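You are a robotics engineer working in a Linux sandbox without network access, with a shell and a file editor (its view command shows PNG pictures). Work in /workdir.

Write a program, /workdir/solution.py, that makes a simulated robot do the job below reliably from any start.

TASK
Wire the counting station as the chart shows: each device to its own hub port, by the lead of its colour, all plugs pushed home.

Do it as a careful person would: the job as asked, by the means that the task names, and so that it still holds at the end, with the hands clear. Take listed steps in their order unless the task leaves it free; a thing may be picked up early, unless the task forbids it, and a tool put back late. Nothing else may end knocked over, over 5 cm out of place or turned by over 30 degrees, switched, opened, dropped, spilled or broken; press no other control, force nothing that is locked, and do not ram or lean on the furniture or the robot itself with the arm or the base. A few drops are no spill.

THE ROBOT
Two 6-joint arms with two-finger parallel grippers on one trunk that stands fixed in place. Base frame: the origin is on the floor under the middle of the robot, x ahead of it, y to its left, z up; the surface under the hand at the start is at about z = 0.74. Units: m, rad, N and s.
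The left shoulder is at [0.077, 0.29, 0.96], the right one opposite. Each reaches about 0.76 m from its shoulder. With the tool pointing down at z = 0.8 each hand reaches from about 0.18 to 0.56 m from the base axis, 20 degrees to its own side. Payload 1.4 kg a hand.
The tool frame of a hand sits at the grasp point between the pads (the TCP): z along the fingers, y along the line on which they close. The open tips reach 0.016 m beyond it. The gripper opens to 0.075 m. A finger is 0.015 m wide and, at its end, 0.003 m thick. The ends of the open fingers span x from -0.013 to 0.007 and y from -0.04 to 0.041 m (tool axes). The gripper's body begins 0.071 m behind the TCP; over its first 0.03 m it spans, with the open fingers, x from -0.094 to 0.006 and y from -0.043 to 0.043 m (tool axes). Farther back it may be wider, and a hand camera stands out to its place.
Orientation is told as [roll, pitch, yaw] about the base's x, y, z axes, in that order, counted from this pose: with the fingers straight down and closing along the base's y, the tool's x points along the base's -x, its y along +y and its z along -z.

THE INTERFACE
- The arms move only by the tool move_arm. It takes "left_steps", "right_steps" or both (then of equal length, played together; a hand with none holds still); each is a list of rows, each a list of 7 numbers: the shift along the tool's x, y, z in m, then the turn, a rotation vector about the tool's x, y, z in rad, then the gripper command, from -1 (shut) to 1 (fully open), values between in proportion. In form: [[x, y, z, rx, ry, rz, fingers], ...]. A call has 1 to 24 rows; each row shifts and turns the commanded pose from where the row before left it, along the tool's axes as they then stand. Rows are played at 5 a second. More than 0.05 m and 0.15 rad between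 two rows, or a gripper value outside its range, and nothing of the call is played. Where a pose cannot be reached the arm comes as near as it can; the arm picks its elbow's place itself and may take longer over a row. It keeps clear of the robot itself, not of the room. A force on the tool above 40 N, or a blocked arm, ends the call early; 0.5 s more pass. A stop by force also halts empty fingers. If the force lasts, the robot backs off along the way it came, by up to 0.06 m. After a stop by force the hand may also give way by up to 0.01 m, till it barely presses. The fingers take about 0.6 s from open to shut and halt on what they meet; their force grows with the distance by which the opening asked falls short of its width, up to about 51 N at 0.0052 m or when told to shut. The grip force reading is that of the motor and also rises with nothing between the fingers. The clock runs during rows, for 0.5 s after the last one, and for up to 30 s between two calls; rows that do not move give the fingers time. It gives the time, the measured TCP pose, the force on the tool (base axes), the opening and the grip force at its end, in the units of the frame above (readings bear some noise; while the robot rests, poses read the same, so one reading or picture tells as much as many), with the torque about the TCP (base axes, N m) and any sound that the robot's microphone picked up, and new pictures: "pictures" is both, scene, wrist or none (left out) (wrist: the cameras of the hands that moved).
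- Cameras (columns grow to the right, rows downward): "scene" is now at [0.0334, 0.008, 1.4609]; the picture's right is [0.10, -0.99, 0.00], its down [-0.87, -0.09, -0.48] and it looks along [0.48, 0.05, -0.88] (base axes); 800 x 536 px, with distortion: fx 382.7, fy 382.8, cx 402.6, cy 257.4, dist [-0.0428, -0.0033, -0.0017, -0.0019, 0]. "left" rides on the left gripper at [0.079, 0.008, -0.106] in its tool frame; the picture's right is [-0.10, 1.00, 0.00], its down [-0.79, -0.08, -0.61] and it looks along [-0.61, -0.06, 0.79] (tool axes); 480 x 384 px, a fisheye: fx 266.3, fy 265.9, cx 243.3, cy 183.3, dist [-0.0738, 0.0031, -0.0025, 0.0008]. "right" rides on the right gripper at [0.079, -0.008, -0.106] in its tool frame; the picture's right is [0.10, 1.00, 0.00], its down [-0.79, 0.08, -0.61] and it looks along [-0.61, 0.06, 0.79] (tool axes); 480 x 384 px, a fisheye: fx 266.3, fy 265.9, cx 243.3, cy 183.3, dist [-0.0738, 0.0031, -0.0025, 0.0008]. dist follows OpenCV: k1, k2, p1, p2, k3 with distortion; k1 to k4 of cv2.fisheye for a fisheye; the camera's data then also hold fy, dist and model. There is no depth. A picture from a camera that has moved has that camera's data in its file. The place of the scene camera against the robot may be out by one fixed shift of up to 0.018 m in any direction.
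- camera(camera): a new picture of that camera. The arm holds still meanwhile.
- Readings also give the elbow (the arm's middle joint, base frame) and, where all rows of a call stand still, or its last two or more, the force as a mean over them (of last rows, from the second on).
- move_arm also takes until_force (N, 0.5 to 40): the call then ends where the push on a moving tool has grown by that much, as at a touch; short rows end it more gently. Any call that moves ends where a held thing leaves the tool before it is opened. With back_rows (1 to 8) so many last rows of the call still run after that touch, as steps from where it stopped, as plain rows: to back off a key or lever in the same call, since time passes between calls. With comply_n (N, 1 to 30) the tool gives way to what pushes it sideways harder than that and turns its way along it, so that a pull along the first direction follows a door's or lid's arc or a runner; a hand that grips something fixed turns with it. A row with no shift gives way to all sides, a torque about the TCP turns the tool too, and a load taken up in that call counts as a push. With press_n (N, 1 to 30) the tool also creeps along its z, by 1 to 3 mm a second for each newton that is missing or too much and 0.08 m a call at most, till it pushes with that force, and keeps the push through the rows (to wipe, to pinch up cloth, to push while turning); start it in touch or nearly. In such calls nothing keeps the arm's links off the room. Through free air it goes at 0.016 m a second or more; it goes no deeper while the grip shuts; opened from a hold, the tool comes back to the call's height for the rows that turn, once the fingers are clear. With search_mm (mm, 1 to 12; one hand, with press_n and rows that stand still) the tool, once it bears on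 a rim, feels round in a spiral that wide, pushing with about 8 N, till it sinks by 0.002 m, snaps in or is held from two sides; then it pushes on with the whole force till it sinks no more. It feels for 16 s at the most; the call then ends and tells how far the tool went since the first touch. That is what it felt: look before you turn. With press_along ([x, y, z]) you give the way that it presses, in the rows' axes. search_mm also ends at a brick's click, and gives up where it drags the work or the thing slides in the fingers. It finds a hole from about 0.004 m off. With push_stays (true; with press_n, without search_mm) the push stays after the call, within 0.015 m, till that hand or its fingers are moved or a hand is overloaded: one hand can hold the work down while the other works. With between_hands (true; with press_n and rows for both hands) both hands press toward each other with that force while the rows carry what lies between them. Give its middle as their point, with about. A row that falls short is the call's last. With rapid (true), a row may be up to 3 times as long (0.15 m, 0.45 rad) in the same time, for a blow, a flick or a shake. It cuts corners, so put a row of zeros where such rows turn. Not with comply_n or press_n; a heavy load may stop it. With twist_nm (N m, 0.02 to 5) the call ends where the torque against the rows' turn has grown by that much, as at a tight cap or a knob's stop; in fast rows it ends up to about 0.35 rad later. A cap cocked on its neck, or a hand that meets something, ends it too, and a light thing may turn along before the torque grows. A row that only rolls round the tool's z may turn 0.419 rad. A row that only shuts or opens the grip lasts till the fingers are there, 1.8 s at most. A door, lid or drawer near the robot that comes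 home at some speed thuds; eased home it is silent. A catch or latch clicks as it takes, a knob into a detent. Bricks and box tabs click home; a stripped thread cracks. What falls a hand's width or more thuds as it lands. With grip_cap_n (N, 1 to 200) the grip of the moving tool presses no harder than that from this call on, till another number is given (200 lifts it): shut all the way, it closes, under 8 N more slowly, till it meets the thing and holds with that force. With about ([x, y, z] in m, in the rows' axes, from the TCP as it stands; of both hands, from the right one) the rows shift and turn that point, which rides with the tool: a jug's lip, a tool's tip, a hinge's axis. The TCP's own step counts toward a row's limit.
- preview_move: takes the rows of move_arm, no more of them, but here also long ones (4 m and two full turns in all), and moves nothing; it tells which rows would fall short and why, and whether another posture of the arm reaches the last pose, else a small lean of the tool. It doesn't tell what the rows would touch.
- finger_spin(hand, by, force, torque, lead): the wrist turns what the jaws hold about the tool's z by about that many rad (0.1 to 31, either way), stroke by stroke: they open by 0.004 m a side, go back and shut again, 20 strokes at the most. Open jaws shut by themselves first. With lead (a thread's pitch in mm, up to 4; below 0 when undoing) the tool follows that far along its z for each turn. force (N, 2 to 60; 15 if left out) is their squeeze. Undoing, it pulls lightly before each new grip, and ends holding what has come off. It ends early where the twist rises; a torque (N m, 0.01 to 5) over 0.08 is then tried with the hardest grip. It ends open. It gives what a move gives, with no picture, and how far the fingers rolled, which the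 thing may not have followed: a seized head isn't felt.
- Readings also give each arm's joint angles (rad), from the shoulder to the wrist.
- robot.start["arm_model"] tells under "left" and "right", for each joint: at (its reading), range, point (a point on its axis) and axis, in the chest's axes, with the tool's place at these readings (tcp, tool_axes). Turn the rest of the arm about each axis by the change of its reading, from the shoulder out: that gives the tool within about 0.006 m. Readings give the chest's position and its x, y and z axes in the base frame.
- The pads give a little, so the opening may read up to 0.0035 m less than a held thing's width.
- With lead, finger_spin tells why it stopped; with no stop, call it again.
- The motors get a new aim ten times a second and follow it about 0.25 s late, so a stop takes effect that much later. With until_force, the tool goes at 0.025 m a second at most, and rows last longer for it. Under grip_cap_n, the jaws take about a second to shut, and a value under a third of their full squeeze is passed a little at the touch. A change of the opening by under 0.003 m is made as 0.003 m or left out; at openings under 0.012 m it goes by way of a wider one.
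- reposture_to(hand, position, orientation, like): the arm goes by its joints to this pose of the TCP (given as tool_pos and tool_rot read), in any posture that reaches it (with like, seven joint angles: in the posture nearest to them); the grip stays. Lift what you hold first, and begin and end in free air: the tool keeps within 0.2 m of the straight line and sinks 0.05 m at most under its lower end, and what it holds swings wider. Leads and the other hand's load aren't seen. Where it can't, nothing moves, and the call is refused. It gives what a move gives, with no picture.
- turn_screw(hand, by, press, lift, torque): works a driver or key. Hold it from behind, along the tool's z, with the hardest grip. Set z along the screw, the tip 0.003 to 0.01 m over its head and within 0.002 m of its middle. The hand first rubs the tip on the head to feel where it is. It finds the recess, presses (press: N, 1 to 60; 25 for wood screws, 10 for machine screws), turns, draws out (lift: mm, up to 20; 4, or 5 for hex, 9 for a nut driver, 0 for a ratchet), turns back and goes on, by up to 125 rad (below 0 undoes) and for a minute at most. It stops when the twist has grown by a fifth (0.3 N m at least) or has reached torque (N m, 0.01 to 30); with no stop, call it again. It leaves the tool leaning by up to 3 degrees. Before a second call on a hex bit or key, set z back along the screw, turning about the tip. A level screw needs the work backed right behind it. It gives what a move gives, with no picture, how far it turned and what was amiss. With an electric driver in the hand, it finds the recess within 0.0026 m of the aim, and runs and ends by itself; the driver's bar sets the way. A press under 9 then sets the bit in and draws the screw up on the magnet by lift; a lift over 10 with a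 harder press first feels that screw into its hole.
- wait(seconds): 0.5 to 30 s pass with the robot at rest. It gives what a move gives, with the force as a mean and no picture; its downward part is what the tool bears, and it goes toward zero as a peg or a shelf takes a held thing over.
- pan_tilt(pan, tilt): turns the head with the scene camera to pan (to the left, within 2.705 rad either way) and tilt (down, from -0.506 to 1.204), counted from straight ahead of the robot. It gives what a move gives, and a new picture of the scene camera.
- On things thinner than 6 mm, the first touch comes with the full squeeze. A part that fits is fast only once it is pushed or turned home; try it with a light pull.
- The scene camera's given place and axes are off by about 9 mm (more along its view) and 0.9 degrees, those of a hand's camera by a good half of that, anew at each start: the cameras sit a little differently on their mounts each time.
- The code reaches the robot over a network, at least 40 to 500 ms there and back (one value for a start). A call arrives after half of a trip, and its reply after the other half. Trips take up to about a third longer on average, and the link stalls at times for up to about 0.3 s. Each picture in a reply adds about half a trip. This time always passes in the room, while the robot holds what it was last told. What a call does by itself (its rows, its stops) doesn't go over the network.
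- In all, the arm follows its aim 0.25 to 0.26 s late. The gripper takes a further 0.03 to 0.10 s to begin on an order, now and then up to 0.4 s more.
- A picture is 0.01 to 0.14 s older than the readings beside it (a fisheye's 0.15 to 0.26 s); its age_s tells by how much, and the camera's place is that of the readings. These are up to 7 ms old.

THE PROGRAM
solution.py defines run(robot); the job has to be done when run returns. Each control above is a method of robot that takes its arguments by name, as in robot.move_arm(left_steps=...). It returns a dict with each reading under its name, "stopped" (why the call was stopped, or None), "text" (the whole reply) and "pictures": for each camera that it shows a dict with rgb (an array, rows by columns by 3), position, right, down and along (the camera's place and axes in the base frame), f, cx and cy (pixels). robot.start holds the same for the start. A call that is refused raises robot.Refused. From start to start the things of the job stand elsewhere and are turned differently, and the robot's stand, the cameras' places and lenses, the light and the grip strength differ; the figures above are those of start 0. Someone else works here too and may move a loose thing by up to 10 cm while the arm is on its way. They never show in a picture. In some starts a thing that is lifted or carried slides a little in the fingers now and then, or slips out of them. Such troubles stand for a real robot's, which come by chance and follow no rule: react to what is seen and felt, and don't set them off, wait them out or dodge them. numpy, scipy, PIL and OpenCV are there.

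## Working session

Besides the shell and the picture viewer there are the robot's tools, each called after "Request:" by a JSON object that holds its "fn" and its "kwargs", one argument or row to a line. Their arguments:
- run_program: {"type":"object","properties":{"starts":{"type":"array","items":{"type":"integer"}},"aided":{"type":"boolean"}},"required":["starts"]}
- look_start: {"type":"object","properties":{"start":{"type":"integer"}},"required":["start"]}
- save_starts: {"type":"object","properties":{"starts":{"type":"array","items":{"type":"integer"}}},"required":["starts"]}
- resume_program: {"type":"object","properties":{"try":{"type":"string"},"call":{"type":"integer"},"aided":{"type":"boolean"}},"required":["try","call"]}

Start 0 reads:
t: 0.0
left_tool_pos: [0.3075, 0.1303, 0.9829]
left_tool_rot: [-0.004, -0.002, -0.002]
left_force: [0.3, -0.3, -0.1]
left_ft_torque: [0.0, -0.03, 0.01]
left_width: 0.075
left_finger_force: 0.0
left_joint angles: [0.527, 0.248, 0.0, 1.534, 1.358, 1.569, 0.524]
left_elbow: [0.1328, 0.2571, 1.216]
right_tool_pos: [0.3091, -0.1249, 0.9824]
right_tool_rot: [0.002, 0.0, 0.0]
right_force: [-0.8, -1.0, 0.7]
right_ft_torque: [-0.02, 0.01, -0.01]
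right_width: 0.075
right_finger_force: 0.1
right_joint angles: [0.538, 0.265, 0.0, 1.513, 1.361, 1.569, 0.538]
right_elbow: [0.137, -0.254, 1.2148]
chest position: [-0.0001, -0.0002, 0.9599]
chest axes: [[1.0, 0.0, 0.0], [0.0, 1.0, 0.0], [0.0, 0.0, 1.0]]
head pan, tilt: [0.099, 1.072]
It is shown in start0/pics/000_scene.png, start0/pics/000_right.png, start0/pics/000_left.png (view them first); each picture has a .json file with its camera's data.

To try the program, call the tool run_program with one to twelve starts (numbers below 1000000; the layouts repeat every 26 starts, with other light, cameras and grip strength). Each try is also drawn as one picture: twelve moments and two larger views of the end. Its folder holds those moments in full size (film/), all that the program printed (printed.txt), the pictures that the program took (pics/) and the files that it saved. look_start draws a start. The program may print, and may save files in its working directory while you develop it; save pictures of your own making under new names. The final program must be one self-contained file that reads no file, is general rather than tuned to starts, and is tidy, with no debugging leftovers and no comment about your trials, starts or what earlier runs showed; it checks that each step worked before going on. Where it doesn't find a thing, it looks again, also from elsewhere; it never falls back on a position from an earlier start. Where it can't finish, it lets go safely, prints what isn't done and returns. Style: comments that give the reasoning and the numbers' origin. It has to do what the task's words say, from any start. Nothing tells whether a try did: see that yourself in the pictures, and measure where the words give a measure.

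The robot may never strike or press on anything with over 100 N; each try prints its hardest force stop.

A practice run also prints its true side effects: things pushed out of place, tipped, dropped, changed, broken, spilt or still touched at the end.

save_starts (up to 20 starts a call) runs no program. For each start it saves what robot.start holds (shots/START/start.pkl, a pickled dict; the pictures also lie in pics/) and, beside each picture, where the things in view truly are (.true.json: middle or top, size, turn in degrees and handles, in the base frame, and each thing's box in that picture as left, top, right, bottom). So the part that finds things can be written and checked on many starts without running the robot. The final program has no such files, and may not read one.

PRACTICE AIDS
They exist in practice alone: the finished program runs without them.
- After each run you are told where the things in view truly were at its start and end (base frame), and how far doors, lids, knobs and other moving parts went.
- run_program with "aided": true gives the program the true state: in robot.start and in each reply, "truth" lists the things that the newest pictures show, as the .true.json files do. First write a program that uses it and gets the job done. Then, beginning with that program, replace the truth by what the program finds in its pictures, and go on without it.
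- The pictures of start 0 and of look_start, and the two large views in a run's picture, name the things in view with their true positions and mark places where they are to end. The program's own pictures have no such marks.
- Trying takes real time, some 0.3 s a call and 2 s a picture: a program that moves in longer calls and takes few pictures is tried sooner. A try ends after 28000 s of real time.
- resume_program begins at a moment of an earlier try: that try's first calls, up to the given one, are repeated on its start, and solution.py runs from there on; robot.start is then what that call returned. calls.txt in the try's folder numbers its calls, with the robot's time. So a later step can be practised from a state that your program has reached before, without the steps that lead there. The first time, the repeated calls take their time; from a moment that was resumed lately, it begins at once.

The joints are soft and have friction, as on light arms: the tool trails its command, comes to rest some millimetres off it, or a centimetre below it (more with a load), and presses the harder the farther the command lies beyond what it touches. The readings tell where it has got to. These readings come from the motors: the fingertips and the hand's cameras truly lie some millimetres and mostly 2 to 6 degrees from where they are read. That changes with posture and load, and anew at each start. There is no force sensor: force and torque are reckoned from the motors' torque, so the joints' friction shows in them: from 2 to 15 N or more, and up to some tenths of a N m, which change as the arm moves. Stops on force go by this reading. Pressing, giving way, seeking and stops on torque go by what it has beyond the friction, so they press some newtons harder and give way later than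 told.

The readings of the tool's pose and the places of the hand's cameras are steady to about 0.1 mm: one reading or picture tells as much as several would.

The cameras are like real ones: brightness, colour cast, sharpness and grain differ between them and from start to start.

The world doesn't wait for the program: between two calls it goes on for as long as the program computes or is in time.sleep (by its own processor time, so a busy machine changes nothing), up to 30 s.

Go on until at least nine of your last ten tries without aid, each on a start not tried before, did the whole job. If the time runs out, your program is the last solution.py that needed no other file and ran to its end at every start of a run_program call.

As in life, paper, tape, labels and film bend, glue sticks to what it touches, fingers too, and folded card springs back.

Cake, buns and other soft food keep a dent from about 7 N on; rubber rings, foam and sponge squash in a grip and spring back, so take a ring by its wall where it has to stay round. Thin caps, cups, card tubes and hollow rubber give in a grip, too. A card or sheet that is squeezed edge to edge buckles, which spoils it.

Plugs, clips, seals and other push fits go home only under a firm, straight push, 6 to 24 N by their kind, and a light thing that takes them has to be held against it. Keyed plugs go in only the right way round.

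```bash
cd /workdir; ls -laR . | head -50; cat start0/pics/*.json; nproc; free -g; python3 -c "import cv2, scipy, numpy; print(cv2.__version__, scipy.__version__, numpy.__version__)"; pip list 2>/dev/null
```

```text
.:
total 16
drwxr-xr-x  4 agent agent 4096 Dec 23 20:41 .
drwxr-xr-x 22 root  root  4096 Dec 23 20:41 ..
drwxr-xr-x  2 agent agent 4096 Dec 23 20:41 pics
drwxr-xr-x  3 agent agent 4096 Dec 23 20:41 start0

./pics:
total 8
drwxr-xr-x 2 agent agent 4096 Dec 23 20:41 .
drwxr-xr-x 4 agent agent 4096 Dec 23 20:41 ..

./start0:
total 12
drwxr-xr-x 3 agent agent 4096 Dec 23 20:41 .
drwxr-xr-x 4 agent agent 4096 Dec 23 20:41 ..
drwxr-xr-x 2 agent agent 4096 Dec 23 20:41 pics

./start0/pics:
total 1080
drwxr-xr-x 2 agent agent   4096 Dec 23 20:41 .
drwxr-xr-x 3 agent agent   4096 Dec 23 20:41 ..
-rw-r--r-- 1 agent agent    276 Jan  1  1970 000_left.json
-rw-r--r-- 1 agent agent 239035 Jan  1  1970 000_left.png
-rw-r--r-- 1 agent agent    274 Jan  1  1970 000_right.json
-rw-r--r-- 1 agent agent 282007 Jan  1  1970 000_right.png
-rw-r--r-- 1 agent agent    277 Jan  1  1970 000_scene.json
-rw-r--r-- 1 agent agent 559079 Jan  1  1970 000_scene.png
{"position": [0.2278, 0.1392, 1.0888], "right": [0.0997, 0.995, -0.0041], "down": [0.7856, -0.0762, 0.6139], "along": [0.6106, -0.0644, -0.7894], "f": 266.3, "cx": 243.3, "cy": 183.3, "fy": 265.9, "dist": [-0.0738, 0.0031, -0.0025, 0.0008], "model": "fisheye", "age_s": 0.189}{"position": [0.23, -0.1332, 1.088], "right": [-0.0973, 0.9953, -0.0006], "down": [0.7868, 0.0773, 0.6124], "along": [0.6096, 0.0591, -0.7906], "f": 266.3, "cx": 243.3, "cy": 183.3, "fy": 265.9, "dist": [-0.0738, 0.0031, -0.0025, 0.0008], "model": "fisheye", "age_s": 0.196}{"position": [0.0334, 0.008, 1.4609], "right": [0.0999, -0.995, 0.0], "down": [-0.8735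, -0.0877, -0.4789], "along": [0.4765, 0.0478, -0.8779], "f": 382.7, "cx": 402.6, "cy": 257.4, "fy": 382.8, "dist": [-0.0428, -0.0033, -0.0017, -0.0019, 0], "model": "radial", "age_s": 0.042}2
               total        used        free      shared  buff/cache   available
Mem:               3           0           3           0           0           3
Swap:              0           0           0
4.12.0 1.16.1 2.3.5
```

View /workdir/start0/pics/000_scene.png

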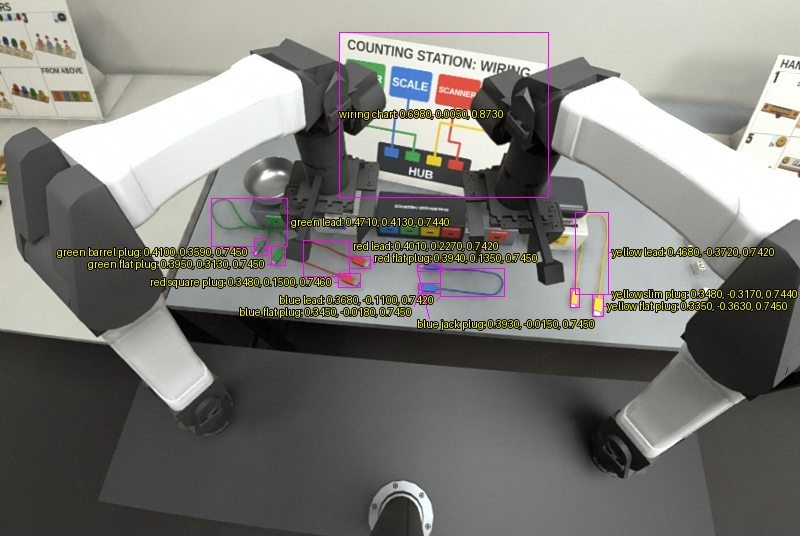

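View /workdir/start0/pics/000_left.png

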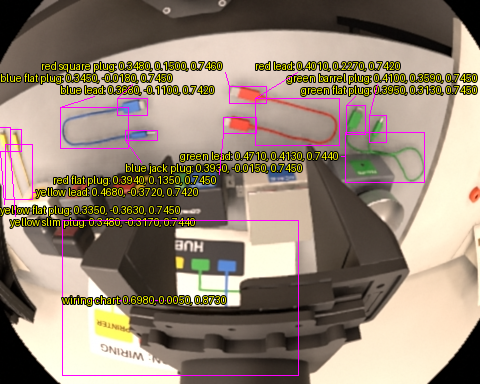

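View /workdir/start0/pics/000_right.png

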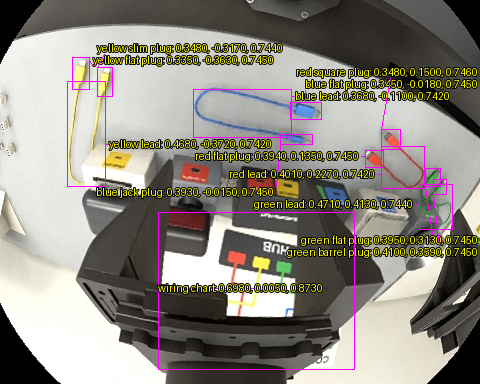

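Request:
{"fn": "save_starts", "kwargs": {
  "starts": [0,1,2,3,4,5,6,7,8,9,10,11,12]
}}

```text
shots/0: start.pkl, pics/000_scene.true.json, pics/000_right.true.json, pics/000_left.true.json
shots/1: start.pkl, pics/000_scene.true.json, pics/000_right.true.json, pics/000_left.true.json
shots/2: start.pkl, pics/000_scene.true.json, pics/000_right.true.json, pics/000_left.true.json
shots/3: start.pkl, pics/000_scene.true.json, pics/000_right.true.json, pics/000_left.true.json
shots/4: start.pkl, pics/000_scene.true.json, pics/000_right.true.json, pics/000_left.true.json
shots/5: start.pkl, pics/000_scene.true.json, pics/000_right.true.json, pics/000_left.true.json
shots/6: start.pkl, pics/000_scene.true.json, pics/000_right.true.json, pics/000_left.true.json
shots/7: start.pkl, pics/000_scene.true.json, pics/000_right.true.json, pics/000_left.true.json
shots/8: start.pkl, pics/000_scene.true.json, pics/000_right.true.json, pics/000_left.true.json
shots/9: start.pkl, pics/000_scene.true.json, pics/000_right.true.json, pics/000_left.true.json
shots/10: start.pkl, pics/000_scene.true.json, pics/000_right.true.json, pics/000_left.true.json
shots/11: start.pkl, pics/000_scene.true.json, pics/000_right.true.json, pics/000_left.true.json
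shots/12: start.pkl, pics/000_scene.true.json, pics/000_right.true.json, pics/000_left.true.json
```

Request:
{"fn": "look_start", "kwargs": {
  "start": 1
}}

```text
t: 0.0
left_tool_pos: [0.2589, 0.0904, 1.0041]
left_tool_rot: [0.002, -0.005, -0.002]
left_force: [-0.7, -0.2, -1.0]
left_ft_torque: [-0.02, 0.03, 0.01]
left_width: 0.0751
left_finger_force: 0.1
left_joint angles: [0.714, 0.187, 0.0, 1.524, 1.428, 1.574, 0.712]
left_elbow: [0.112, 0.255, 1.2189]
right_tool_pos: [0.291, -0.1642, 0.9832]
right_tool_rot: [0.007, -0.003, 0.0]
right_force: [0.3, -0.1, 0.5]
right_ft_torque: [0.02, 0.01, 0.01]
right_width: 0.0751
right_finger_force: 0.1
right_joint angles: [0.456, 0.126, 0.0, 1.679, 1.332, 1.566, 0.456]
right_elbow: [0.1081, -0.2771, 1.2218]
chest position: [-0.0, 0.0002, 0.96]
chest axes: [[1.0, 0.0, 0.0], [0.0, 1.0, 0.0], [0.0, 0.0, 1.0]]
head pan, tilt: [-0.009, 1.072]
pictures: runs/002_start1/pics/000_scene.png, runs/002_start1/pics/000_right.png, runs/002_start1/pics/000_left.png
```

```bash
cd /workdir; cat shots/0/pics/000_scene.true.json; echo; cat shots/0/pics/000_right.true.json; echo; python3 -c "
import pickle
d=pickle.load(open('shots/0/start.pkl','rb'))
for k,v in d.items():
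    if k=='pictures':
        for c,p in v.items(): print(c,{a:(b if a!='rgb' else b.shape) for a,b in p.items()})
    else: print(k,repr(v))
"
```

```text
{"time_s": 0.0, "things": [{"name": "green lead", "centre": [0.471, 0.413, 0.744], "corners": [[0.506, 0.507, 0.742], [0.414, 0.306, 0.745], [0.432, 0.304, 0.744], [0.532, 0.488, 0.742]], "top_z": 0.752, "box": [211, 198, 287, 246]}, {"name": "green flat plug", "centre": [0.395, 0.313, 0.745], "size": [0.017, 0.01, 0.046], "yaw": 71.0, "tilt": 90, "foot_top_z": [0.74, 0.749], "box": [271, 246, 285, 265]}, {"name": "green barrel plug", "centre": [0.41, 0.359, 0.745], "size": [0.011, 0.011, 0.046], "yaw": 71.0, "tilt": 90, "foot_top_z": [0.74, 0.751], "box": [254, 238, 267, 255]}, {"name": "blue lead", "centre": [0.368, -0.11, 0.742], "corners": [[0.393, -0.039, 0.745], [0.345, -0.039, 0.745], [0.348, -0.16, 0.742], [0.383, -0.166, 0.742]], "top_z": 0.745, "box": [440, 268, 504, 296]}, {"name": "blue flat plug", "centre": [0.345, -0.018, 0.745], "size": [0.017, 0.01, 0.046], "yaw": 0.0, "tilt": 90, "foot_top_z": [0.74, 0.749], "box": [418, 283, 440, 293]}, {"name": "blue jack plug", "centre": [0.393, -0.015, 0.745], "size": [0.01, 0.01, 0.051], "yaw": 0.0, "tilt": 90, "foot_top_z": [0.74, 0.75], "box": [417, 264, 441, 271]}, {"name": "red lead", "centre": [0.401, 0.227, 0.742], "corners": [[0.399, 0.282, 0.742], [0.356, 0.171, 0.746], [0.401, 0.155, 0.745], [0.433, 0.272, 0.742]], "top_z": 0.746, "box": [303, 240, 349, 276]}, {"name": "red flat plug", "centre": [0.394, 0.135, 0.745], "size": [0.017, 0.01, 0.046], "yaw": 160.0, "tilt": 90, "foot_top_z": [0.74, 0.749], "box": [349, 256, 370, 268]}, {"name": "red square plug", "centre": [0.348, 0.15, 0.746], "size": [0.015, 0.012, 0.05], "yaw": 160.0, "tilt": 90, "foot_top_z":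 [0.74, 0.752], "box": [338, 273, 360, 287]}, {"name": "yellow lead", "centre": [0.468, -0.372, 0.742], "corners": [[0.367, -0.321, 0.744], [0.356, -0.368, 0.745], [0.554, -0.41, 0.742], [0.562, -0.373, 0.742]], "top_z": 0.745, "box": [575, 212, 608, 294]}, {"name": "yellow flat plug", "centre": [0.335, -0.363, 0.745], "size": [0.017, 0.01, 0.046], "yaw": 76.0, "tilt": 90, "foot_top_z": [0.74, 0.749], "box": [592, 294, 603, 316]}, {"name": "yellow slim plug", "centre": [0.348, -0.317, 0.744], "size": [0.013, 0.008, 0.044], "yaw": 76.0, "tilt": 90, "foot_top_z": [0.74, 0.748], "box": [570, 288, 579, 307]}, {"name": "wiring chart", "centre": [0.698, 0.005, 0.873], "size": [0.42, 0.193, 0.265], "yaw": -100.0, "tilt": 0, "foot_top_z": [0.74, 1.005], "box": [339, 32, 548, 197]}]}
{"time_s": 0.0, "things": [{"name": "green lead", "centre": [0.471, 0.413, 0.744], "corners": [[0.506, 0.507, 0.742], [0.414, 0.306, 0.745], [0.432, 0.304, 0.744], [0.532, 0.488, 0.742]], "top_z": 0.752, "box": [419, 184, 452, 229]}, {"name": "green flat plug", "centre": [0.395, 0.313, 0.745], "size": [0.017, 0.01, 0.046], "yaw": 71.0, "tilt": 90, "foot_top_z": [0.74, 0.749], "box": [425, 168, 440, 186]}, {"name": "green barrel plug", "centre": [0.41, 0.359, 0.745], "size": [0.011, 0.011, 0.046], "yaw": 71.0, "tilt": 90, "foot_top_z": [0.74, 0.751], "box": [433, 179, 446, 194]}, {"name": "blue lead", "centre": [0.368, -0.11, 0.742], "corners": [[0.393, -0.039, 0.745], [0.345, -0.039, 0.745], [0.348, -0.16, 0.742], [0.383, -0.166, 0.742]], "top_z": 0.745, "box": [193, 89, 291, 137]}, {"name": "blue flat plug", "centre": [0.345, -0.018, 0.745], "size": [0.017, 0.01, 0.046], "yaw": 0.0, "tilt": 90, "foot_top_z": [0.74, 0.749], "box": [290, 102, 321, 119]}, {"name": "blue jack plug", "centre": [0.393, -0.015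, 0.745], "size": [0.01, 0.01, 0.051], "yaw": 0.0, "tilt": 90, "foot_top_z": [0.74, 0.75], "box": [280, 134, 312, 144]}, {"name": "red lead", "centre": [0.401, 0.227, 0.742], "corners": [[0.399, 0.282, 0.742], [0.356, 0.171, 0.746], [0.401, 0.155, 0.745], [0.433, 0.272, 0.742]], "top_z": 0.746, "box": [381, 146, 424, 188]}, {"name": "red flat plug", "centre": [0.394, 0.135, 0.745], "size": [0.017, 0.01, 0.046], "yaw": 160.0, "tilt": 90, "foot_top_z": [0.74, 0.749], "box": [365, 150, 383, 167]}, {"name": "red square plug", "centre": [0.348, 0.15, 0.746], "size": [0.015, 0.012, 0.05], "yaw": 160.0, "tilt": 90, "foot_top_z": [0.74, 0.752], "box": [381, 129, 400, 149]}, {"name": "yellow lead", "centre": [0.468, -0.372, 0.742], "corners": [[0.367, -0.321, 0.744], [0.356, -0.368, 0.745], [0.554, -0.41, 0.742], [0.562, -0.373, 0.742]], "top_z": 0.745, "box": [67, 81, 105, 186]}, {"name": "yellow flat plug", "centre": [0.335, -0.363, 0.745], "size": [0.017, 0.01, 0.046], "yaw": 76.0, "tilt": 90, "foot_top_z": [0.74, 0.749], "box": [72, 57, 89, 89]}, {"name": "yellow slim plug", "centre": [0.348, -0.317, 0.744], "size": [0.013, 0.008, 0.044], "yaw": 76.0, "tilt": 90, "foot_top_z": [0.74, 0.748], "box": [97, 67, 112, 96]}, {"name": "wiring chart", "centre": [0.698, 0.005, 0.873], "size": [0.42, 0.193, 0.265], "yaw": -100.0, "tilt": 0, "foot_top_z": [0.74, 1.005], "box": [158, 212, 354, 369]}]}
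stopped None
text 't: 0.0\nleft_tool_pos: [0.3075, 0.1303, 0.9829]\nleft_tool_rot: [-0.004, -0.002, -0.002]\nleft_force: [0.3, -0.3, -0.1]\nleft_ft_torque: [0.0, -0.03, 0.01]\nleft_width: 0.075\nleft_finger_force: 0.0\nleft_joint angles: [0.527, 0.248, 0.0, 1.534, 1.358, 1.569, 0.524]\nleft_elbow: [0.1328, 0.2571, 1.216]\nright_tool_pos: [0.3091, -0.1249, 0.9824]\nright_tool_rot: [0.002, 0.0, 0.0]\nright_force: [-0.8, -1.0, 0.7]\nright_ft_torque: [-0.02, 0.01, -0.01]\nright_width: 0.075\nright_finger_force: 0.1\nright_joint angles: [0.538, 0.265, 0.0, 1.513, 1.361, 1.569, 0.538]\nright_elbow: [0.137, -0.254, 1.2148]\nchest position: [-0.0001, -0.0002, 0.9599]\nchest axes: [[1.0, 0.0, 0.0], [0.0, 1.0, 0.0], [0.0, 0.0, 1.0]]\nhead pan, tilt: [0.099, 1.072]'
t 0.0
left_tool_pos [0.3075, 0.1303, 0.9829]
left_tool_rot [-0.004, -0.002, -0.002]
left_force [0.3, -0.3, -0.1]
left_ft_torque [0.0, -0.03, 0.01]
left_width 0.075
left_finger_force 0.0
left_joint angles [0.527, 0.248, 0.0, 1.534, 1.358, 1.569, 0.524]
left_elbow [0.1328, 0.2571, 1.216]
right_tool_pos [0.3091, -0.1249, 0.9824]
right_tool_rot [0.002, 0.0, 0.0]
right_force [-0.8, -1.0, 0.7]
right_ft_torque [-0.02, 0.01, -0.01]
right_width 0.075
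right_finger_force 0.1
right_joint angles [0.538, 0.265, 0.0, 1.513, 1.361, 1.569, 0.538]
right_elbow [0.137, -0.254, 1.2148]
chest position [-0.0001, -0.0002, 0.9599]
chest axes [[1.0, 0.0, 0.0], [0.0, 1.0, 0.0], [0.0, 0.0, 1.0]]
head pan, tilt [0.099, 1.072]
scene {'position': array([0.0334, 0.008 , 1.4609]), 'right': array([ 0.0999, -0.995 ,  0.    ]), 'down': array([-0.8735, -0.0877, -0.4789]), 'along': array([ 0.4765,  0.0478, -0.8779]), 'f': 382.7, 'cx': 402.6, 'cy': 257.4, 'fy': 382.8, 'dist': array([-0.0428, -0.0033, -0.0017, -0.0019,  0.    ]), 'model': 'radial', 'age_s': 0.042, 'rgb': (536, 800, 3)}
right {'position': array([ 0.23  , -0.1332,  1.088 ]), 'right': array([-9.730e-02,  9.953e-01, -6.000e-04]), 'down': array([0.7868, 0.0773, 0.6124]), 'along': array([ 0.6096,  0.0591, -0.7906]), 'f': 266.3, 'cx': 243.3, 'cy': 183.3, 'fy': 265.9, 'dist': array([-0.0738,  0.0031, -0.0025,  0.0008]), 'model': 'fisheye', 'age_s': 0.196, 'rgb': (384, 480, 3)}
left {'position': array([0.2278, 0.1392, 1.0888]), 'right': array([ 0.0997,  0.995 , -0.0041]), 'down': array([ 0.7856, -0.0762,  0.6139]), 'along': array([ 0.6106, -0.0644, -0.7894]), 'f': 266.3, 'cx': 243.3, 'cy': 183.3, 'fy': 265.9, 'dist': array([-0.0738,  0.0031, -0.0025,  0.0008]), 'model': 'fisheye', 'age_s': 0.189, 'rgb': (384, 480, 3)}
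arm_model {'left': {'at': [0.52639, 0.24731, 0.0, 1.53449, 1.35752, 1.56888, 0.5243], 'range': [[-2.58309, 3.01942], [-1.53589, 2.05949], [0.0, 0.0], [0.03491, 3.05433], [-1.53589, 1.53589], [0.03491, 3.10669], [-2.05949, 2.05949]], 'point': [[0.06, 0.3, -0.0409], [0.0773, 0.2899, 0.0], [0.0773, 0.2899, 0.0], [0.1332, 0.2574, 0.256], [0.3512, 0.1308, 0.2633], [0.3855, 0.1108, 0.1894], [0.3514, 0.1306, 0.154]], 'axis': [[0.0, 0.0, -1.0], [0.5025, 0.8646, 0.0], [0.0, 0.0, 0.0], [0.5025, 0.8646, 0.0], [0.5025, 0.8646, 0.0], [0.8646, -0.5025, 0.0022], [-0.0009, 0.0028, 1.0]], 'slides': [False, False, False, False, False, False, False], 'tcp': [0.3075, 0.1303, 0.0229], 'tool_axes': [[-1.0, 0.0022, -0.0009], [0.0022, 1.0, -0.0028], [0.0009, -0.0028, -1.0]]}, 'right': {'at': [0.53809, 0.26599, 0.0, 1.51355, 1.36223, 1.56975, 0.53843], 'range': [[-2.58309, 3.01942], [-1.53589, 2.05949], [0.0, 0.0], [0.03491, 3.05433], [-1.53589, 1.53589], [0.03491, 3.10669], [-2.05949, 2.05949]], 'point': [[0.06, -0.3, -0.0409], [0.0772, -0.2897, 0.0], [0.0772, -0.2897, 0.0], [0.1367, -0.2542, 0.2547], [0.3532, -0.125, 0.2627], [0.3871, -0.1047, 0.1887], [0.3532, -0.1249, 0.1534]], 'axis': [[0.0, 0.0, 1.0], [-0.5125, 0.8587, 0.0], [0.0, 0.0, 0.0], [-0.5125, 0.8587, 0.0], [-0.5125, 0.8587, 0.0], [-0.8587, -0.5125, 0.0], [-0.0006, 0.0009, -1.0]], 'slides': [False, False, False, False, False, False, False], 'tcp': [0.3091, -0.1248, 0.0224], 'tool_axes': [[-1.0, 0.0003, 0.0006], [0.0003, 1.0, 0.0009], [-0.0006, 0.0009, -1.0]]}}
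```

View /workdir/runs/002_start1/pics/000_scene.png

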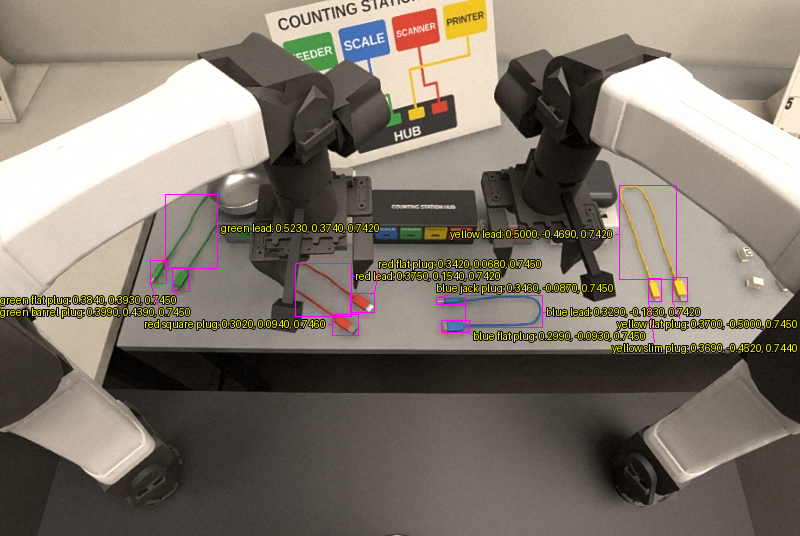

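```bash
cd /workdir; mkdir -p tmp; python3 -c "
import pickle,cv2,numpy as np,json
ims=[]
for s in range(12):
    d=pickle.load(open(f'shots/{s}/start.pkl','rb'))
    im=d['pictures']['scene']['rgb'][:400,100:760,::-1].copy()
    cv2.putText(im,str(s),(10,30),0,1,(0,0,255),2)
    ims.append(im)
cv2.imwrite('tmp/m.png',np.vstack([np.hstack(ims[i*3:i*3+3]) for i in range(4)]))
for s in range(13):
    d=pickle.load(open(f'shots/{s}/start.pkl','rb'))
    print(s,d['left_tool_pos'],d['right_tool_pos'],d['head pan, tilt'],d['chest position'])
    T={}
    for c in ['scene','left','right']:
        for t in json.load(open(f'shots/{s}/pics/000_{c}.true.json'))['things']: T[t['name']]=t
    for n,t in T.items():
        if 'lead' not in n: print('   ',n,t['centre'],t.get('yaw'),t.get('tilt'), t.get('size') if 'plug' not in n else '')
"
```

```text
0 [0.3075, 0.1303, 0.9829] [0.3091, -0.1249, 0.9824] [0.099, 1.072] [-0.0001, -0.0002, 0.9599]
    green flat plug [0.395, 0.313, 0.745] 71.0 90 
    green barrel plug [0.41, 0.359, 0.745] 71.0 90 
    blue flat plug [0.345, -0.018, 0.745] 0.0 90 
    blue jack plug [0.393, -0.015, 0.745] 0.0 90 
    red flat plug [0.394, 0.135, 0.745] 160.0 90 
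    red square plug [0.348, 0.15, 0.746] 160.0 90 
    yellow flat plug [0.335, -0.363, 0.745] 76.0 90 
    yellow slim plug [0.348, -0.317, 0.744] 76.0 90 
    wiring chart [0.698, 0.005, 0.873] -100.0 0 [0.42, 0.193, 0.265]
1 [0.2589, 0.0904, 1.0041] [0.291, -0.1642, 0.9832] [-0.009, 1.072] [-0.0, 0.0002, 0.96]
    green flat plug [0.384, 0.393, 0.745] 72.0 90 
    green barrel plug [0.399, 0.439, 0.745] 72.0 90 
    blue flat plug [0.299, -0.093, 0.745] 4.0 90 
    blue jack plug [0.346, -0.087, 0.745] 4.0 90 
    red flat plug [0.342, 0.068, 0.745] 144.0 90 
    red square plug [0.302, 0.094, 0.746] 144.0 90 
    yellow flat plug [0.37, -0.5, 0.745] 93.0 90 
    yellow slim plug [0.369, -0.452, 0.744] 93.0 90 
2 [0.3107, 0.1202, 0.9829] [0.3062, -0.1284, 0.9829] [-0.038, 1.073] [0.0001, 0.0001, 0.9599]
    green flat plug [0.383, 0.317, 0.745] 80.0 90 
    green barrel plug [0.391, 0.364, 0.745] 80.0 90 
    blue flat plug [0.307, -0.016, 0.745] 29.0 90 
    blue jack plug [0.348, 0.01, 0.745] 29.0 90 
    red flat plug [0.349, 0.081, 0.745] 145.0 90 
    red square plug [0.308, 0.107, 0.746] 145.0 90 
    yellow flat plug [0.354, -0.44, 0.745] 123.0 90 
    yellow slim plug [0.329, -0.399, 0.744] 123.0 90 
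    wiring chart [0.71, 0.078, 0.873] -107.0 0 [0.42, 0.193, 0.265]
3 [0.3005, 0.1445, 1.0161] [0.2658, -0.4547, 0.9783] [0.049, 0.99] [-0.0, -0.0001, 0.96]
    green flat plug [0.387, 0.405, 0.745] 104.0 90 
    green barrel plug [0.376, 0.452, 0.745] 104.0 90 
    blue flat plug [0.365, -0.103, 0.745] -10.0 90 
    blue jack plug [0.413, -0.11, 0.745] -10.0 90 
    red flat plug [0.415, 0.123, 0.745] 176.0 90 
    red square plug [0.367, 0.125, 0.746] 176.0 90 
    yellow flat plug [0.436, -0.454, 0.745] 111.0 90 
    yellow slim plug [0.42, -0.409, 0.744] 111.0 90 
    blank block [0.378, -0.591, 0.75] -13.0 0 [0.013, 0.024, 0.021]
    figure five block [0.436, -0.591, 0.752] -84.0 0 [0.013, 0.024, 0.024]
    letter f block [0.376, -0.649, 0.752] -78.0 0 [0.013, 0.024, 0.024]
    letter r block [0.439, -0.644, 0.752] -76.0 0 [0.013, 0.024, 0.024]
4 [0.303, 0.1406, 1.0076] [0.2588, -0.0859, 1.0249] [0.049, 1.066] [-0.0001, -0.0, 0.96]
    green flat plug [0.405, 0.407, 0.745] 59.0 90 
    green barrel plug [0.429, 0.449, 0.745] 59.0 90 
    blue flat plug [0.376, -0.169, 0.745] 16.0 90 
    blue jack plug [0.421, -0.153, 0.745] 16.0 90 
    red flat plug [0.349, 0.075, 0.745] -176.0 90 
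    red square plug [0.301, 0.069, 0.746] -176.0 90 
    yellow flat plug [0.374, -0.299, 0.745] 128.0 90 
    yellow slim plug [0.346, -0.261, 0.744] 128.0 90 
5 [0.3022, 0.1408, 0.9829] [0.309, -0.1274, 0.9828] [-0.009, 1.066] [0.0001, -0.0002, 0.96]
    green flat plug [0.457, 0.399, 0.745] 98.0 90 
    green barrel plug [0.45, 0.447, 0.745] 98.0 90 
    blue flat plug [0.296, -0.069, 0.745] 19.0 90 
    blue jack plug [0.341, -0.051, 0.745] 19.0 90 
    red flat plug [0.374, 0.114, 0.745] 151.0 90 
    red square plug [0.331, 0.135, 0.746] 151.0 90 
    yellow flat plug [0.309, -0.336, 0.745] 97.0 90 
    yellow slim plug [0.305, -0.288, 0.744] 97.0 90 
    wiring chart [0.723, 0.114, 0.873] -98.0 0 [0.42, 0.193, 0.265]
6 [0.3094, 0.1195, 0.983] [0.3079, -0.1305, 0.9831] [-0.103, 1.075] [0.0, -0.0, 0.96]
    green flat plug [0.329, 0.284, 0.745] 68.0 90 
    green barrel plug [0.347, 0.329, 0.745] 68.0 90 
    blue flat plug [0.379, -0.1, 0.745] -18.0 90 
    blue jack plug [0.426, -0.112, 0.745] -18.0 90 
    red flat plug [0.388, 0.04, 0.745] 167.0 90 
    red square plug [0.341, 0.049, 0.746] 167.0 90 
    yellow flat plug [0.409, -0.393, 0.745] 82.0 90 
    yellow slim plug [0.417, -0.346, 0.744] 82.0 90 
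7 [0.3097, 0.1223, 0.983] [0.2602, -0.0803, 1.0073] [0.108, 1.077] [-0.0, -0.0001, 0.9599]
    green flat plug [0.338, 0.317, 0.745] 75.0 90 
    green barrel plug [0.35, 0.364, 0.745] 75.0 90 
    blue flat plug [0.368, -0.114, 0.745] -35.0 90 
    blue jack plug [0.409, -0.139, 0.745] -35.0 90 
    red flat plug [0.344, -0.019, 0.745] 166.0 90 
    red square plug [0.297, -0.009, 0.746] 166.0 90 
    yellow flat plug [0.334, -0.376, 0.745] 102.0 90 
    yellow slim plug [0.325, -0.329, 0.744] 102.0 90 
8 [0.3015, 0.1427, 0.9828] [0.2647, -0.4559, 1.0123] [0.044, 0.981] [-0.0, 0.0, 0.96]
    green flat plug [0.401, 0.377, 0.745] 113.0 90 
    green barrel plug [0.382, 0.421, 0.745] 112.0 90 
    blue flat plug [0.412, -0.078, 0.745] -25.0 90 
    blue jack plug [0.456, -0.096, 0.745] -25.0 90 
    red flat plug [0.464, 0.003, 0.745] -178.0 90 
    red square plug [0.416, -0.001, 0.746] -178.0 90 
    yellow flat plug [0.543, -0.429, 0.745] 107.0 90 
    yellow slim plug [0.53, -0.383, 0.744] 107.0 90 
    blank block [0.428, -0.591, 0.75] -13.0 0 [0.013, 0.024, 0.021]
    letter f block [0.426, -0.649, 0.752] -78.0 0 [0.013, 0.024, 0.024]
    figure five block [0.486, -0.591, 0.752] -84.0 0 [0.013, 0.024, 0.024]
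    letter r block [0.489, -0.644, 0.752] -76.0 0 [0.013, 0.024, 0.024]
9 [0.2738, 0.4445, 0.9807] [0.3398, -0.2025, 0.9822] [0.049, 1.072] [-0.0, 0.0001, 0.96]
    green flat plug [0.409, 0.407, 0.745] 85.0 90 
    green barrel plug [0.413, 0.455, 0.745] 85.0 90 
    blue flat plug [0.317, -0.171, 0.745] 26.0 90 
    blue jack plug [0.359, -0.148, 0.745] 26.0 90 
    red flat plug [0.388, 0.037, 0.745] 152.0 90 
    red square plug [0.344, 0.058, 0.746] 152.0 90 
    yellow flat plug [0.414, -0.412, 0.745] 111.0 90 
    yellow slim plug [0.398, -0.367, 0.744] 111.0 90 
    dispenser top [0.515, 0.74, 0.75] 0.0 0 [0.047, 0.047, 0.02]
10 [0.2965, 0.1495, 0.9831] [0.2601, -0.0835, 0.9815] [0.044, 1.058] [0.0001, -0.0002, 0.9602]
    green flat plug [0.31, 0.333, 0.745] 87.0 90 
    green barrel plug [0.313, 0.381, 0.745] 86.0 90 
    blue flat plug [0.38, -0.097, 0.745] 33.0 90 
    blue jack plug [0.419, -0.069, 0.745] 33.0 90 
    red flat plug [0.391, 0.159, 0.745] 146.0 90 
    red square plug [0.35, 0.184, 0.746] 146.0 90 
    yellow flat plug [0.395, -0.448, 0.745] 89.0 90 
    yellow slim plug [0.397, -0.4, 0.744] 89.0 90 
11 [0.3147, 0.1096, 0.983] [0.2975, -0.1498, 1.0035] [0.016, 1.056] [0.0002, 0.0001, 0.96]
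    green flat plug [0.335, 0.29, 0.745] 93.0 90 
    green barrel plug [0.333, 0.338, 0.745] 93.0 90 
    blue flat plug [0.376, -0.151, 0.745] 20.0 90 
    blue jack plug [0.42, -0.133, 0.745] 20.0 90 
    red flat plug [0.361, 0.123, 0.745] 150.0 90 
    red square plug [0.319, 0.146, 0.746] 150.0 90 
    yellow flat plug [0.408, -0.41, 0.745] 104.0 90 
    yellow slim plug [0.397, -0.363, 0.744] 104.0 90 
12 [0.3067, 0.1348, 0.9827] [0.2947, -0.1577, 0.9833] [-0.003, 1.054] [-0.0, -0.0, 0.9601]
    green flat plug [0.457, 0.367, 0.745] 125.0 90 
    green barrel plug [0.43, 0.407, 0.745] 125.0 90 
    blue flat plug [0.35, -0.204, 0.745] -14.0 90 
    blue jack plug [0.397, -0.213, 0.745] -14.0 90 
    red flat plug [0.384, 0.012, 0.745] 150.0 90 
    red square plug [0.341, 0.034, 0.746] 150.0 90 
    yellow flat plug [0.338, -0.414, 0.745] 123.0 90 
    yellow slim plug [0.313, -0.374, 0.744] 121.0 90 
```

View /workdir/tmp/m.png

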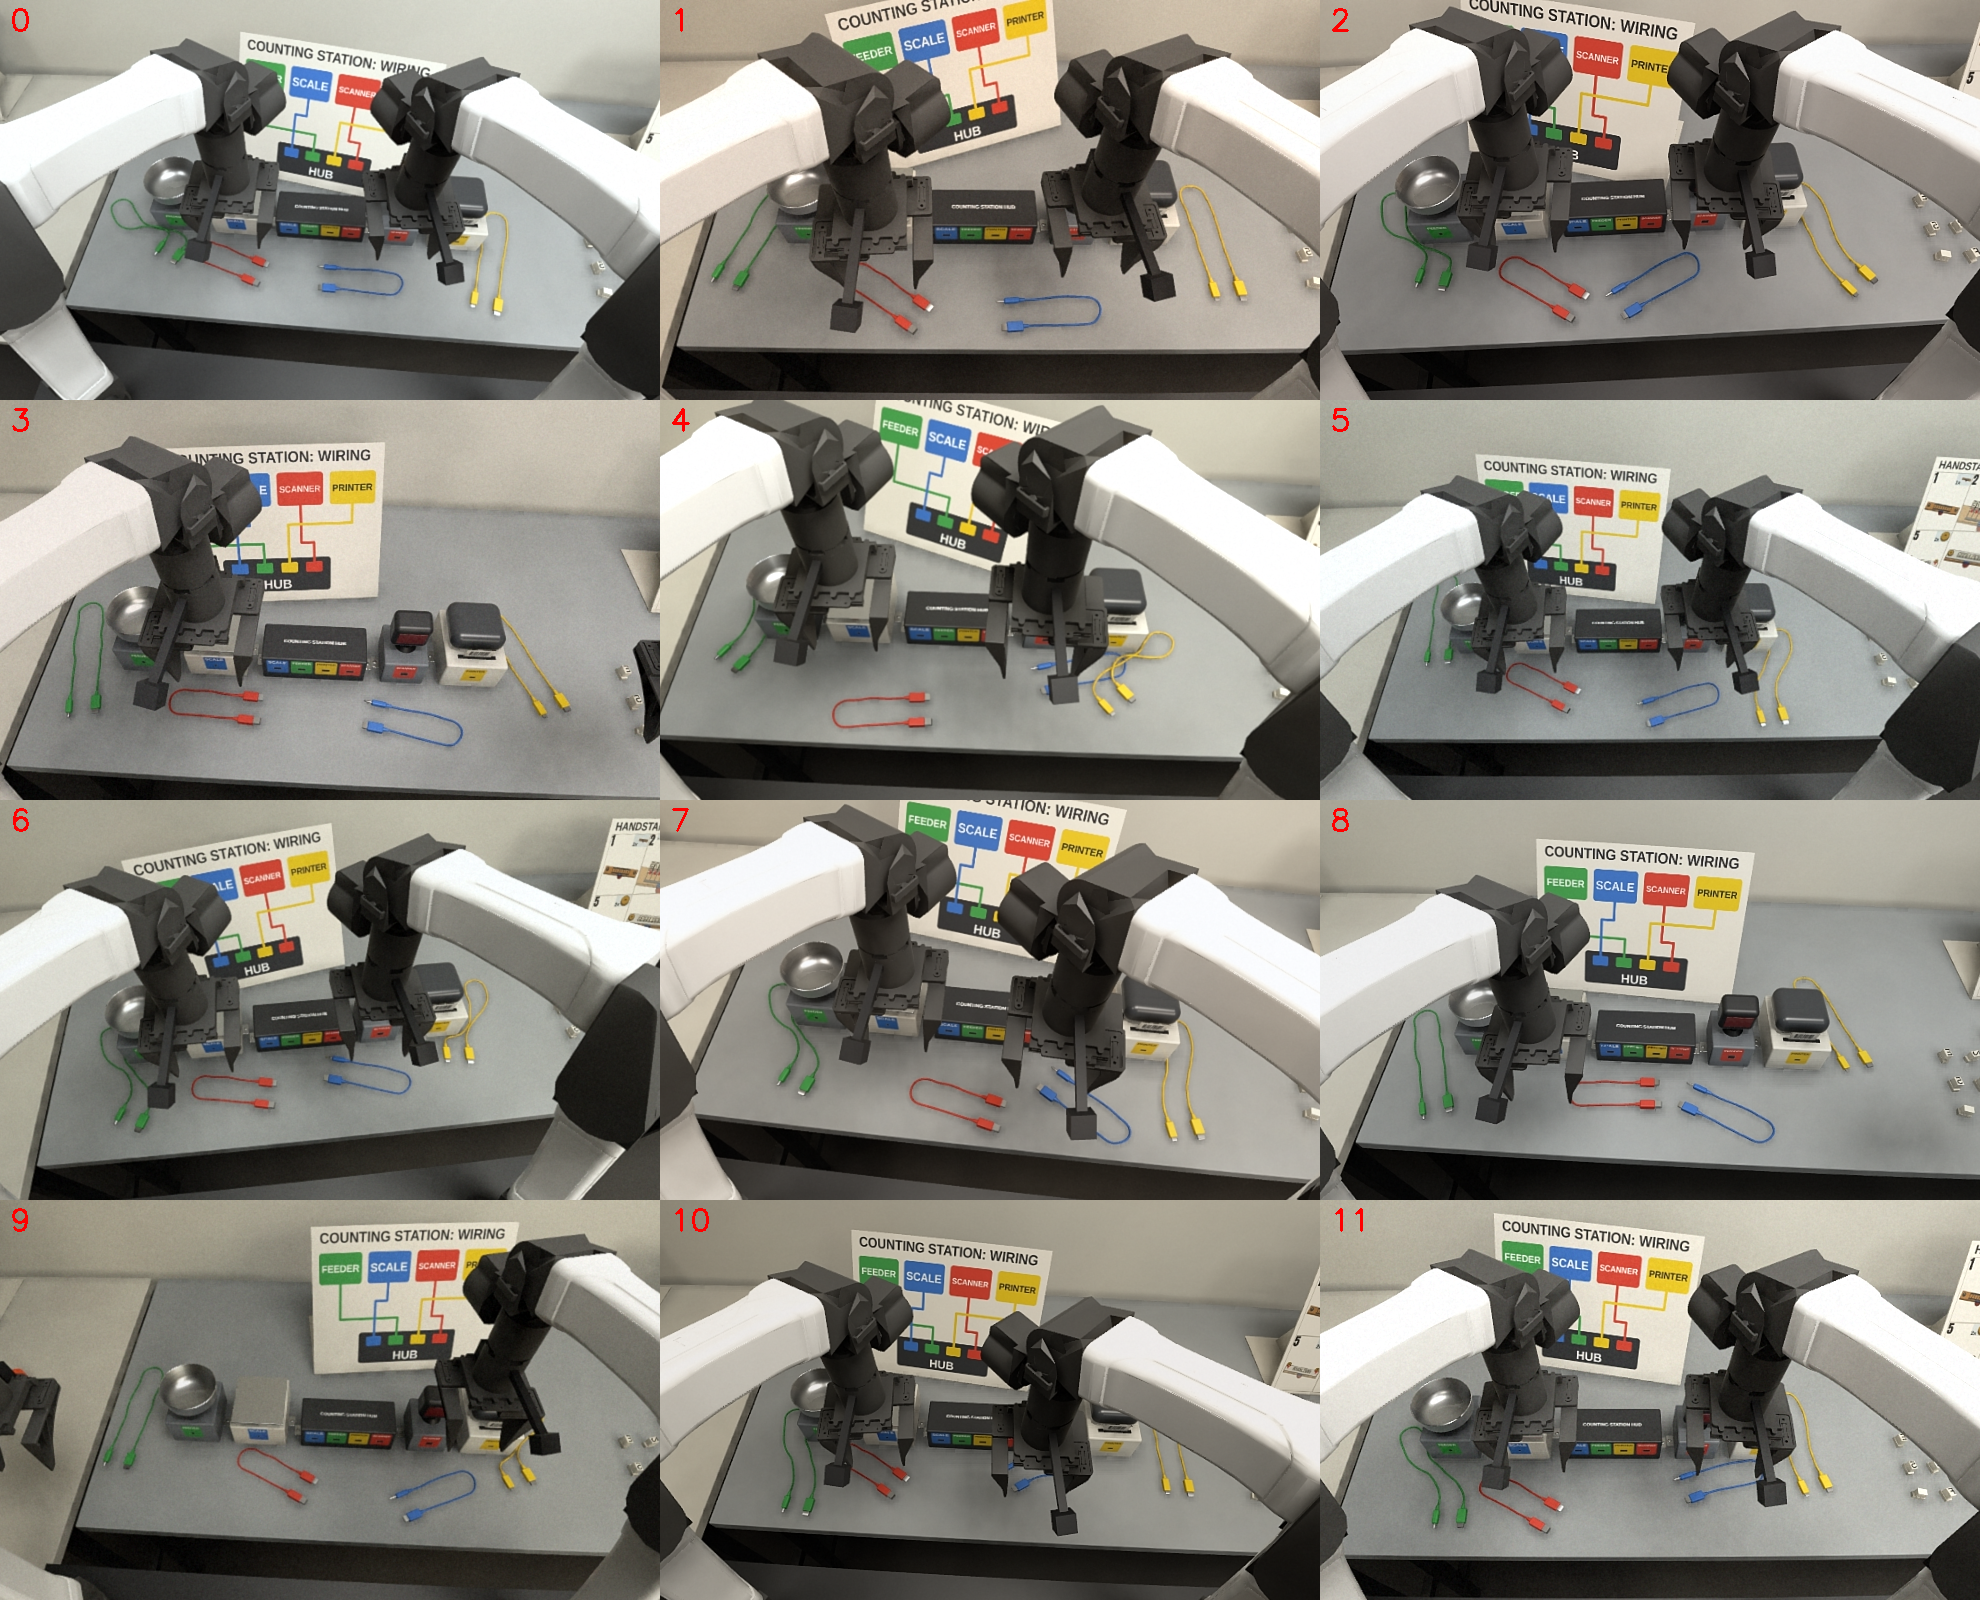

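```bash
cd /workdir; cat > solution.py <<'EOF'
import numpy as np, pickle, os, sys, time
from scipy.spatial.transform import Rotation as Rot
R0=np.diag([-1.,1,-1])
def rpy(r,p,y): return Rot.from_euler('xyz',[r,p,y]).as_matrix()@R0
def run(robot):
    print(os.getcwd(), os.listdir('.'), os.path.exists('/workdir/shots'))
    log=[]
    st={'r':robot.start}
    cmd={h:(np.array(robot.start[h+'_tool_pos']),rpy(*robot.start[h+'_tool_rot'])) for h in ('left','right')}
    def go(h,p,R,g=1,pics='none',step=0.04):
        p0,Ra=cmd[h]; p=np.array(p,float)
        rv=Rot.from_matrix(Ra.T@R).as_rotvec()
        n=int(max(1,np.ceil(np.linalg.norm(p-p0)/step),np.ceil(np.linalg.norm(rv)/0.12)))
        rows=[];Rc=Ra
        for i in range(n):
            rows.append(list(Rc.T@(p-p0)/n)+list(rv/n)+[g]); Rc=Rc@Rot.from_rotvec(rv/n).as_matrix()
        rows.append([0]*6+[g])
        r=robot.move_arm(**{h+'_steps':rows},pictures=pics)
        cmd[h]=(p,R)
        print(h,'to',p,'->',np.round(np.array(r[h+'_tool_pos'])-p,4),r[h+'_tool_rot'],r[h+'_force'],r['stopped'],r['t'])
        log.append(r)
        return r
    go('left',[0.25,0.45,0.98],rpy(0,0,0))
    r=go('right',[0.25,-0.45,0.98],rpy(0,0,0),pics='scene')
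    print(r['text']); print(r.get('truth'))
    for y in (0.28,0.17,0.03):
        go('left',[0.36,y,0.88],rpy(0,-0.45,0))
        r=go('left',[0.40,y,0.80],rpy(0,-0.45,0),pics='both' if y==0.03 else 'wrist')
    print(r['text']); print(r.get('truth'))
    go('left',[0.25,0.45,0.98],rpy(0,0,0))
    for y in (-0.28,-0.15,-0.02):
        go('right',[0.36,y,0.88],rpy(0,-0.45,0))
        r=go('right',[0.42,y,0.78],rpy(0,-0.45,0),pics='wrist')
    go('right',[0.345,-0.018,0.83],rpy(0,-0.45,1.57))
    go('right',[0.345,-0.018,0.77],rpy(0,-0.45,1.57),pics='both')
    go('right',[0.345,-0.018,0.9],rpy(0,-0.45,1.57))
    pickle.dump(log,open('log.pkl','wb'))
EOF
```

```text
(no output)
```

Request:
{"fn": "run_program", "kwargs": {
  "starts": [0],
  "aided": true
}}

```text
start 0: the program ran to its end; ended at 35 s after 18 calls; force stops 0; side effects: none; picture: runs/003_start0/film.png
truly, at the start (base frame, m): green lead middle [0.471, 0.413, 0.744]; green flat plug middle [0.395, 0.313, 0.745], turned 71.0 degrees; green barrel plug middle [0.41, 0.359, 0.745], turned 71.0 degrees; blue lead middle [0.368, -0.11, 0.742]; blue flat plug middle [0.345, -0.018, 0.745], turned 0.0 degrees; blue jack plug middle [0.393, -0.015, 0.745], turned 0.0 degrees; red lead middle [0.401, 0.227, 0.742]; red flat plug middle [0.394, 0.135, 0.745], turned 160.0 degrees; red square plug middle [0.348, 0.15, 0.746], turned 160.0 degrees; yellow lead middle [0.468, -0.372, 0.742]; yellow flat plug middle [0.335, -0.363, 0.745], turned 76.0 degrees; yellow slim plug middle [0.348, -0.317, 0.744], turned 76.0 degrees; wiring chart middle [0.698, 0.005, 0.873], turned -100.0 degrees
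truly, at the end (base frame, m): green lead middle [0.471, 0.413, 0.744]; green flat plug middle [0.395, 0.313, 0.745], turned 71.0 degrees; green barrel plug middle [0.41, 0.359, 0.745], turned 71.0 degrees; blue lead middle [0.368, -0.11, 0.742]; blue flat plug middle [0.345, -0.018, 0.745], turned 0.0 degrees; blue jack plug middle [0.393, -0.015, 0.745], turned 0.0 degrees; red lead middle [0.401, 0.227, 0.742]; red flat plug middle [0.394, 0.135, 0.745], turned 160.0 degrees; red square plug middle [0.348, 0.15, 0.746], turned 160.0 degrees; yellow lead middle [0.468, -0.372, 0.742]; yellow flat plug middle [0.335, -0.363, 0.745], turned 76.0 degrees; yellow slim plug middle [0.348, -0.317, 0.744], turned 76.0 degrees; wiring chart middle [0.698, 0.005, 0.873], turned -100.0 degrees
5, 0.745], [0.433, 0.272, 0.742]], 'top_z': 0.746}, {'name': 'red flat plug', 'centre': [0.394, 0.135, 0.745], 'size': [0.017, 0.01, 0.046], 'yaw': 160.0, 'tilt': 90, 'foot_top_z': [0.74, 0.749]}, {'name': 'red square plug', 'centre': [0.348, 0.15, 0.746], 'size': [0.015, 0.012, 0.05], 'yaw': 160.0, 'tilt': 90, 'foot_top_z': [0.74, 0.752]}, {'name': 'yellow lead', 'centre': [0.468, -0.372, 0.742], 'corners': [[0.367, -0.321, 0.744], [0.356, -0.368, 0.745], [0.554, -0.41, 0.742], [0.562, -0.373, 0.742]], 'top_z': 0.745}, {'name': 'yellow flat plug', 'centre': [0.335, -0.363, 0.745], 'size': [0.017, 0.01, 0.046], 'yaw': 76.0, 'tilt': 90, 'foot_top_z': [0.74, 0.749]}, {'name': 'yellow slim plug', 'centre': [0.348, -0.317, 0.744], 'size': [0.013, 0.008, 0.044], 'yaw': 76.0, 'tilt': 90, 'foot_top_z': [0.74, 0.748]}, {'name': 'wiring chart', 'centre': [0.698, 0.005, 0.873], 'size': [0.42, 0.193, 0.265], 'yaw': -100.0, 'tilt': 0, 'foot_top_z': [0.74, 1.005]}, {'name': 'blank block', 'centre':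 [0.378, -0.591, 0.75], 'size': [0.013, 0.024, 0.021], 'yaw': -13.0, 'tilt': 0, 'foot_top_z': [0.74, 0.761]}, {'name': 'figure five block', 'centre': [0.436, -0.591, 0.752], 'size': [0.013, 0.024, 0.024], 'yaw': -84.0, 'tilt': 0, 'foot_top_z': [0.74, 0.764]}, {'name': 'letter f block', 'centre': [0.376, -0.649, 0.752], 'size': [0.013, 0.024, 0.024], 'yaw': -78.0, 'tilt': 0, 'foot_top_z': [0.74, 0.764]}]
left to [0.25 0.45 0.98] -> [-0.0001 -0.0018  0.0001] [0.005, -0.004, 0.004] [-0.7, -0.5, -1.5] None 18.6
right to [ 0.36 -0.28  0.88] -> [-0.0012 -0.0001  0.0023] [0.005, -0.45, 0.002] [-0.5, -1.2, 0.1] None 20.6
right to [ 0.42 -0.28  0.78] -> [-0.0026  0.0012  0.0019] [0.003, -0.443, -0.002] [-0.3, -0.6, 0.9] None 22.1
right to [ 0.36 -0.15  0.88] -> [-0.0004 -0.0009 -0.0029] [0.002, -0.438, 0.005] [0.0, 0.0, 0.0] None 23.9
right to [ 0.42 -0.15  0.78] -> [-0.0044  0.      0.0011] [-0.003, -0.44, 0.002] [-0.2, -0.2, 0.6] None 25.4
right to [ 0.36 -0.02  0.88] -> [-0.0014 -0.0013  0.0028] [0.002, -0.448, 0.0] [-0.9, -0.9, -0.1] None 27.2
right to [ 0.42 -0.02  0.78] -> [-0.0025 -0.0011  0.0013] [-0.002, -0.45, -0.003] [-0.8, -0.8, 0.6] None 28.6
right to [ 0.345 -0.018  0.83 ] -> [-0.0012 -0.0027 -0.0035] [0.003, -0.442, 1.562] [0.3, 0.6, 0.0] None 32.3
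right to [ 0.345 -0.018  0.77 ] -> [ 0.0012 -0.0008  0.0045] [-0.007, -0.448, 1.569] [0.4, -0.1, 0.8] None 33.5
right to [ 0.345 -0.018  0.9  ] -> [-0.0014 -0.0018 -0.0039] [0.003, -0.442, 1.569] [-0.1, -0.1, -0.8] None 35.3
```

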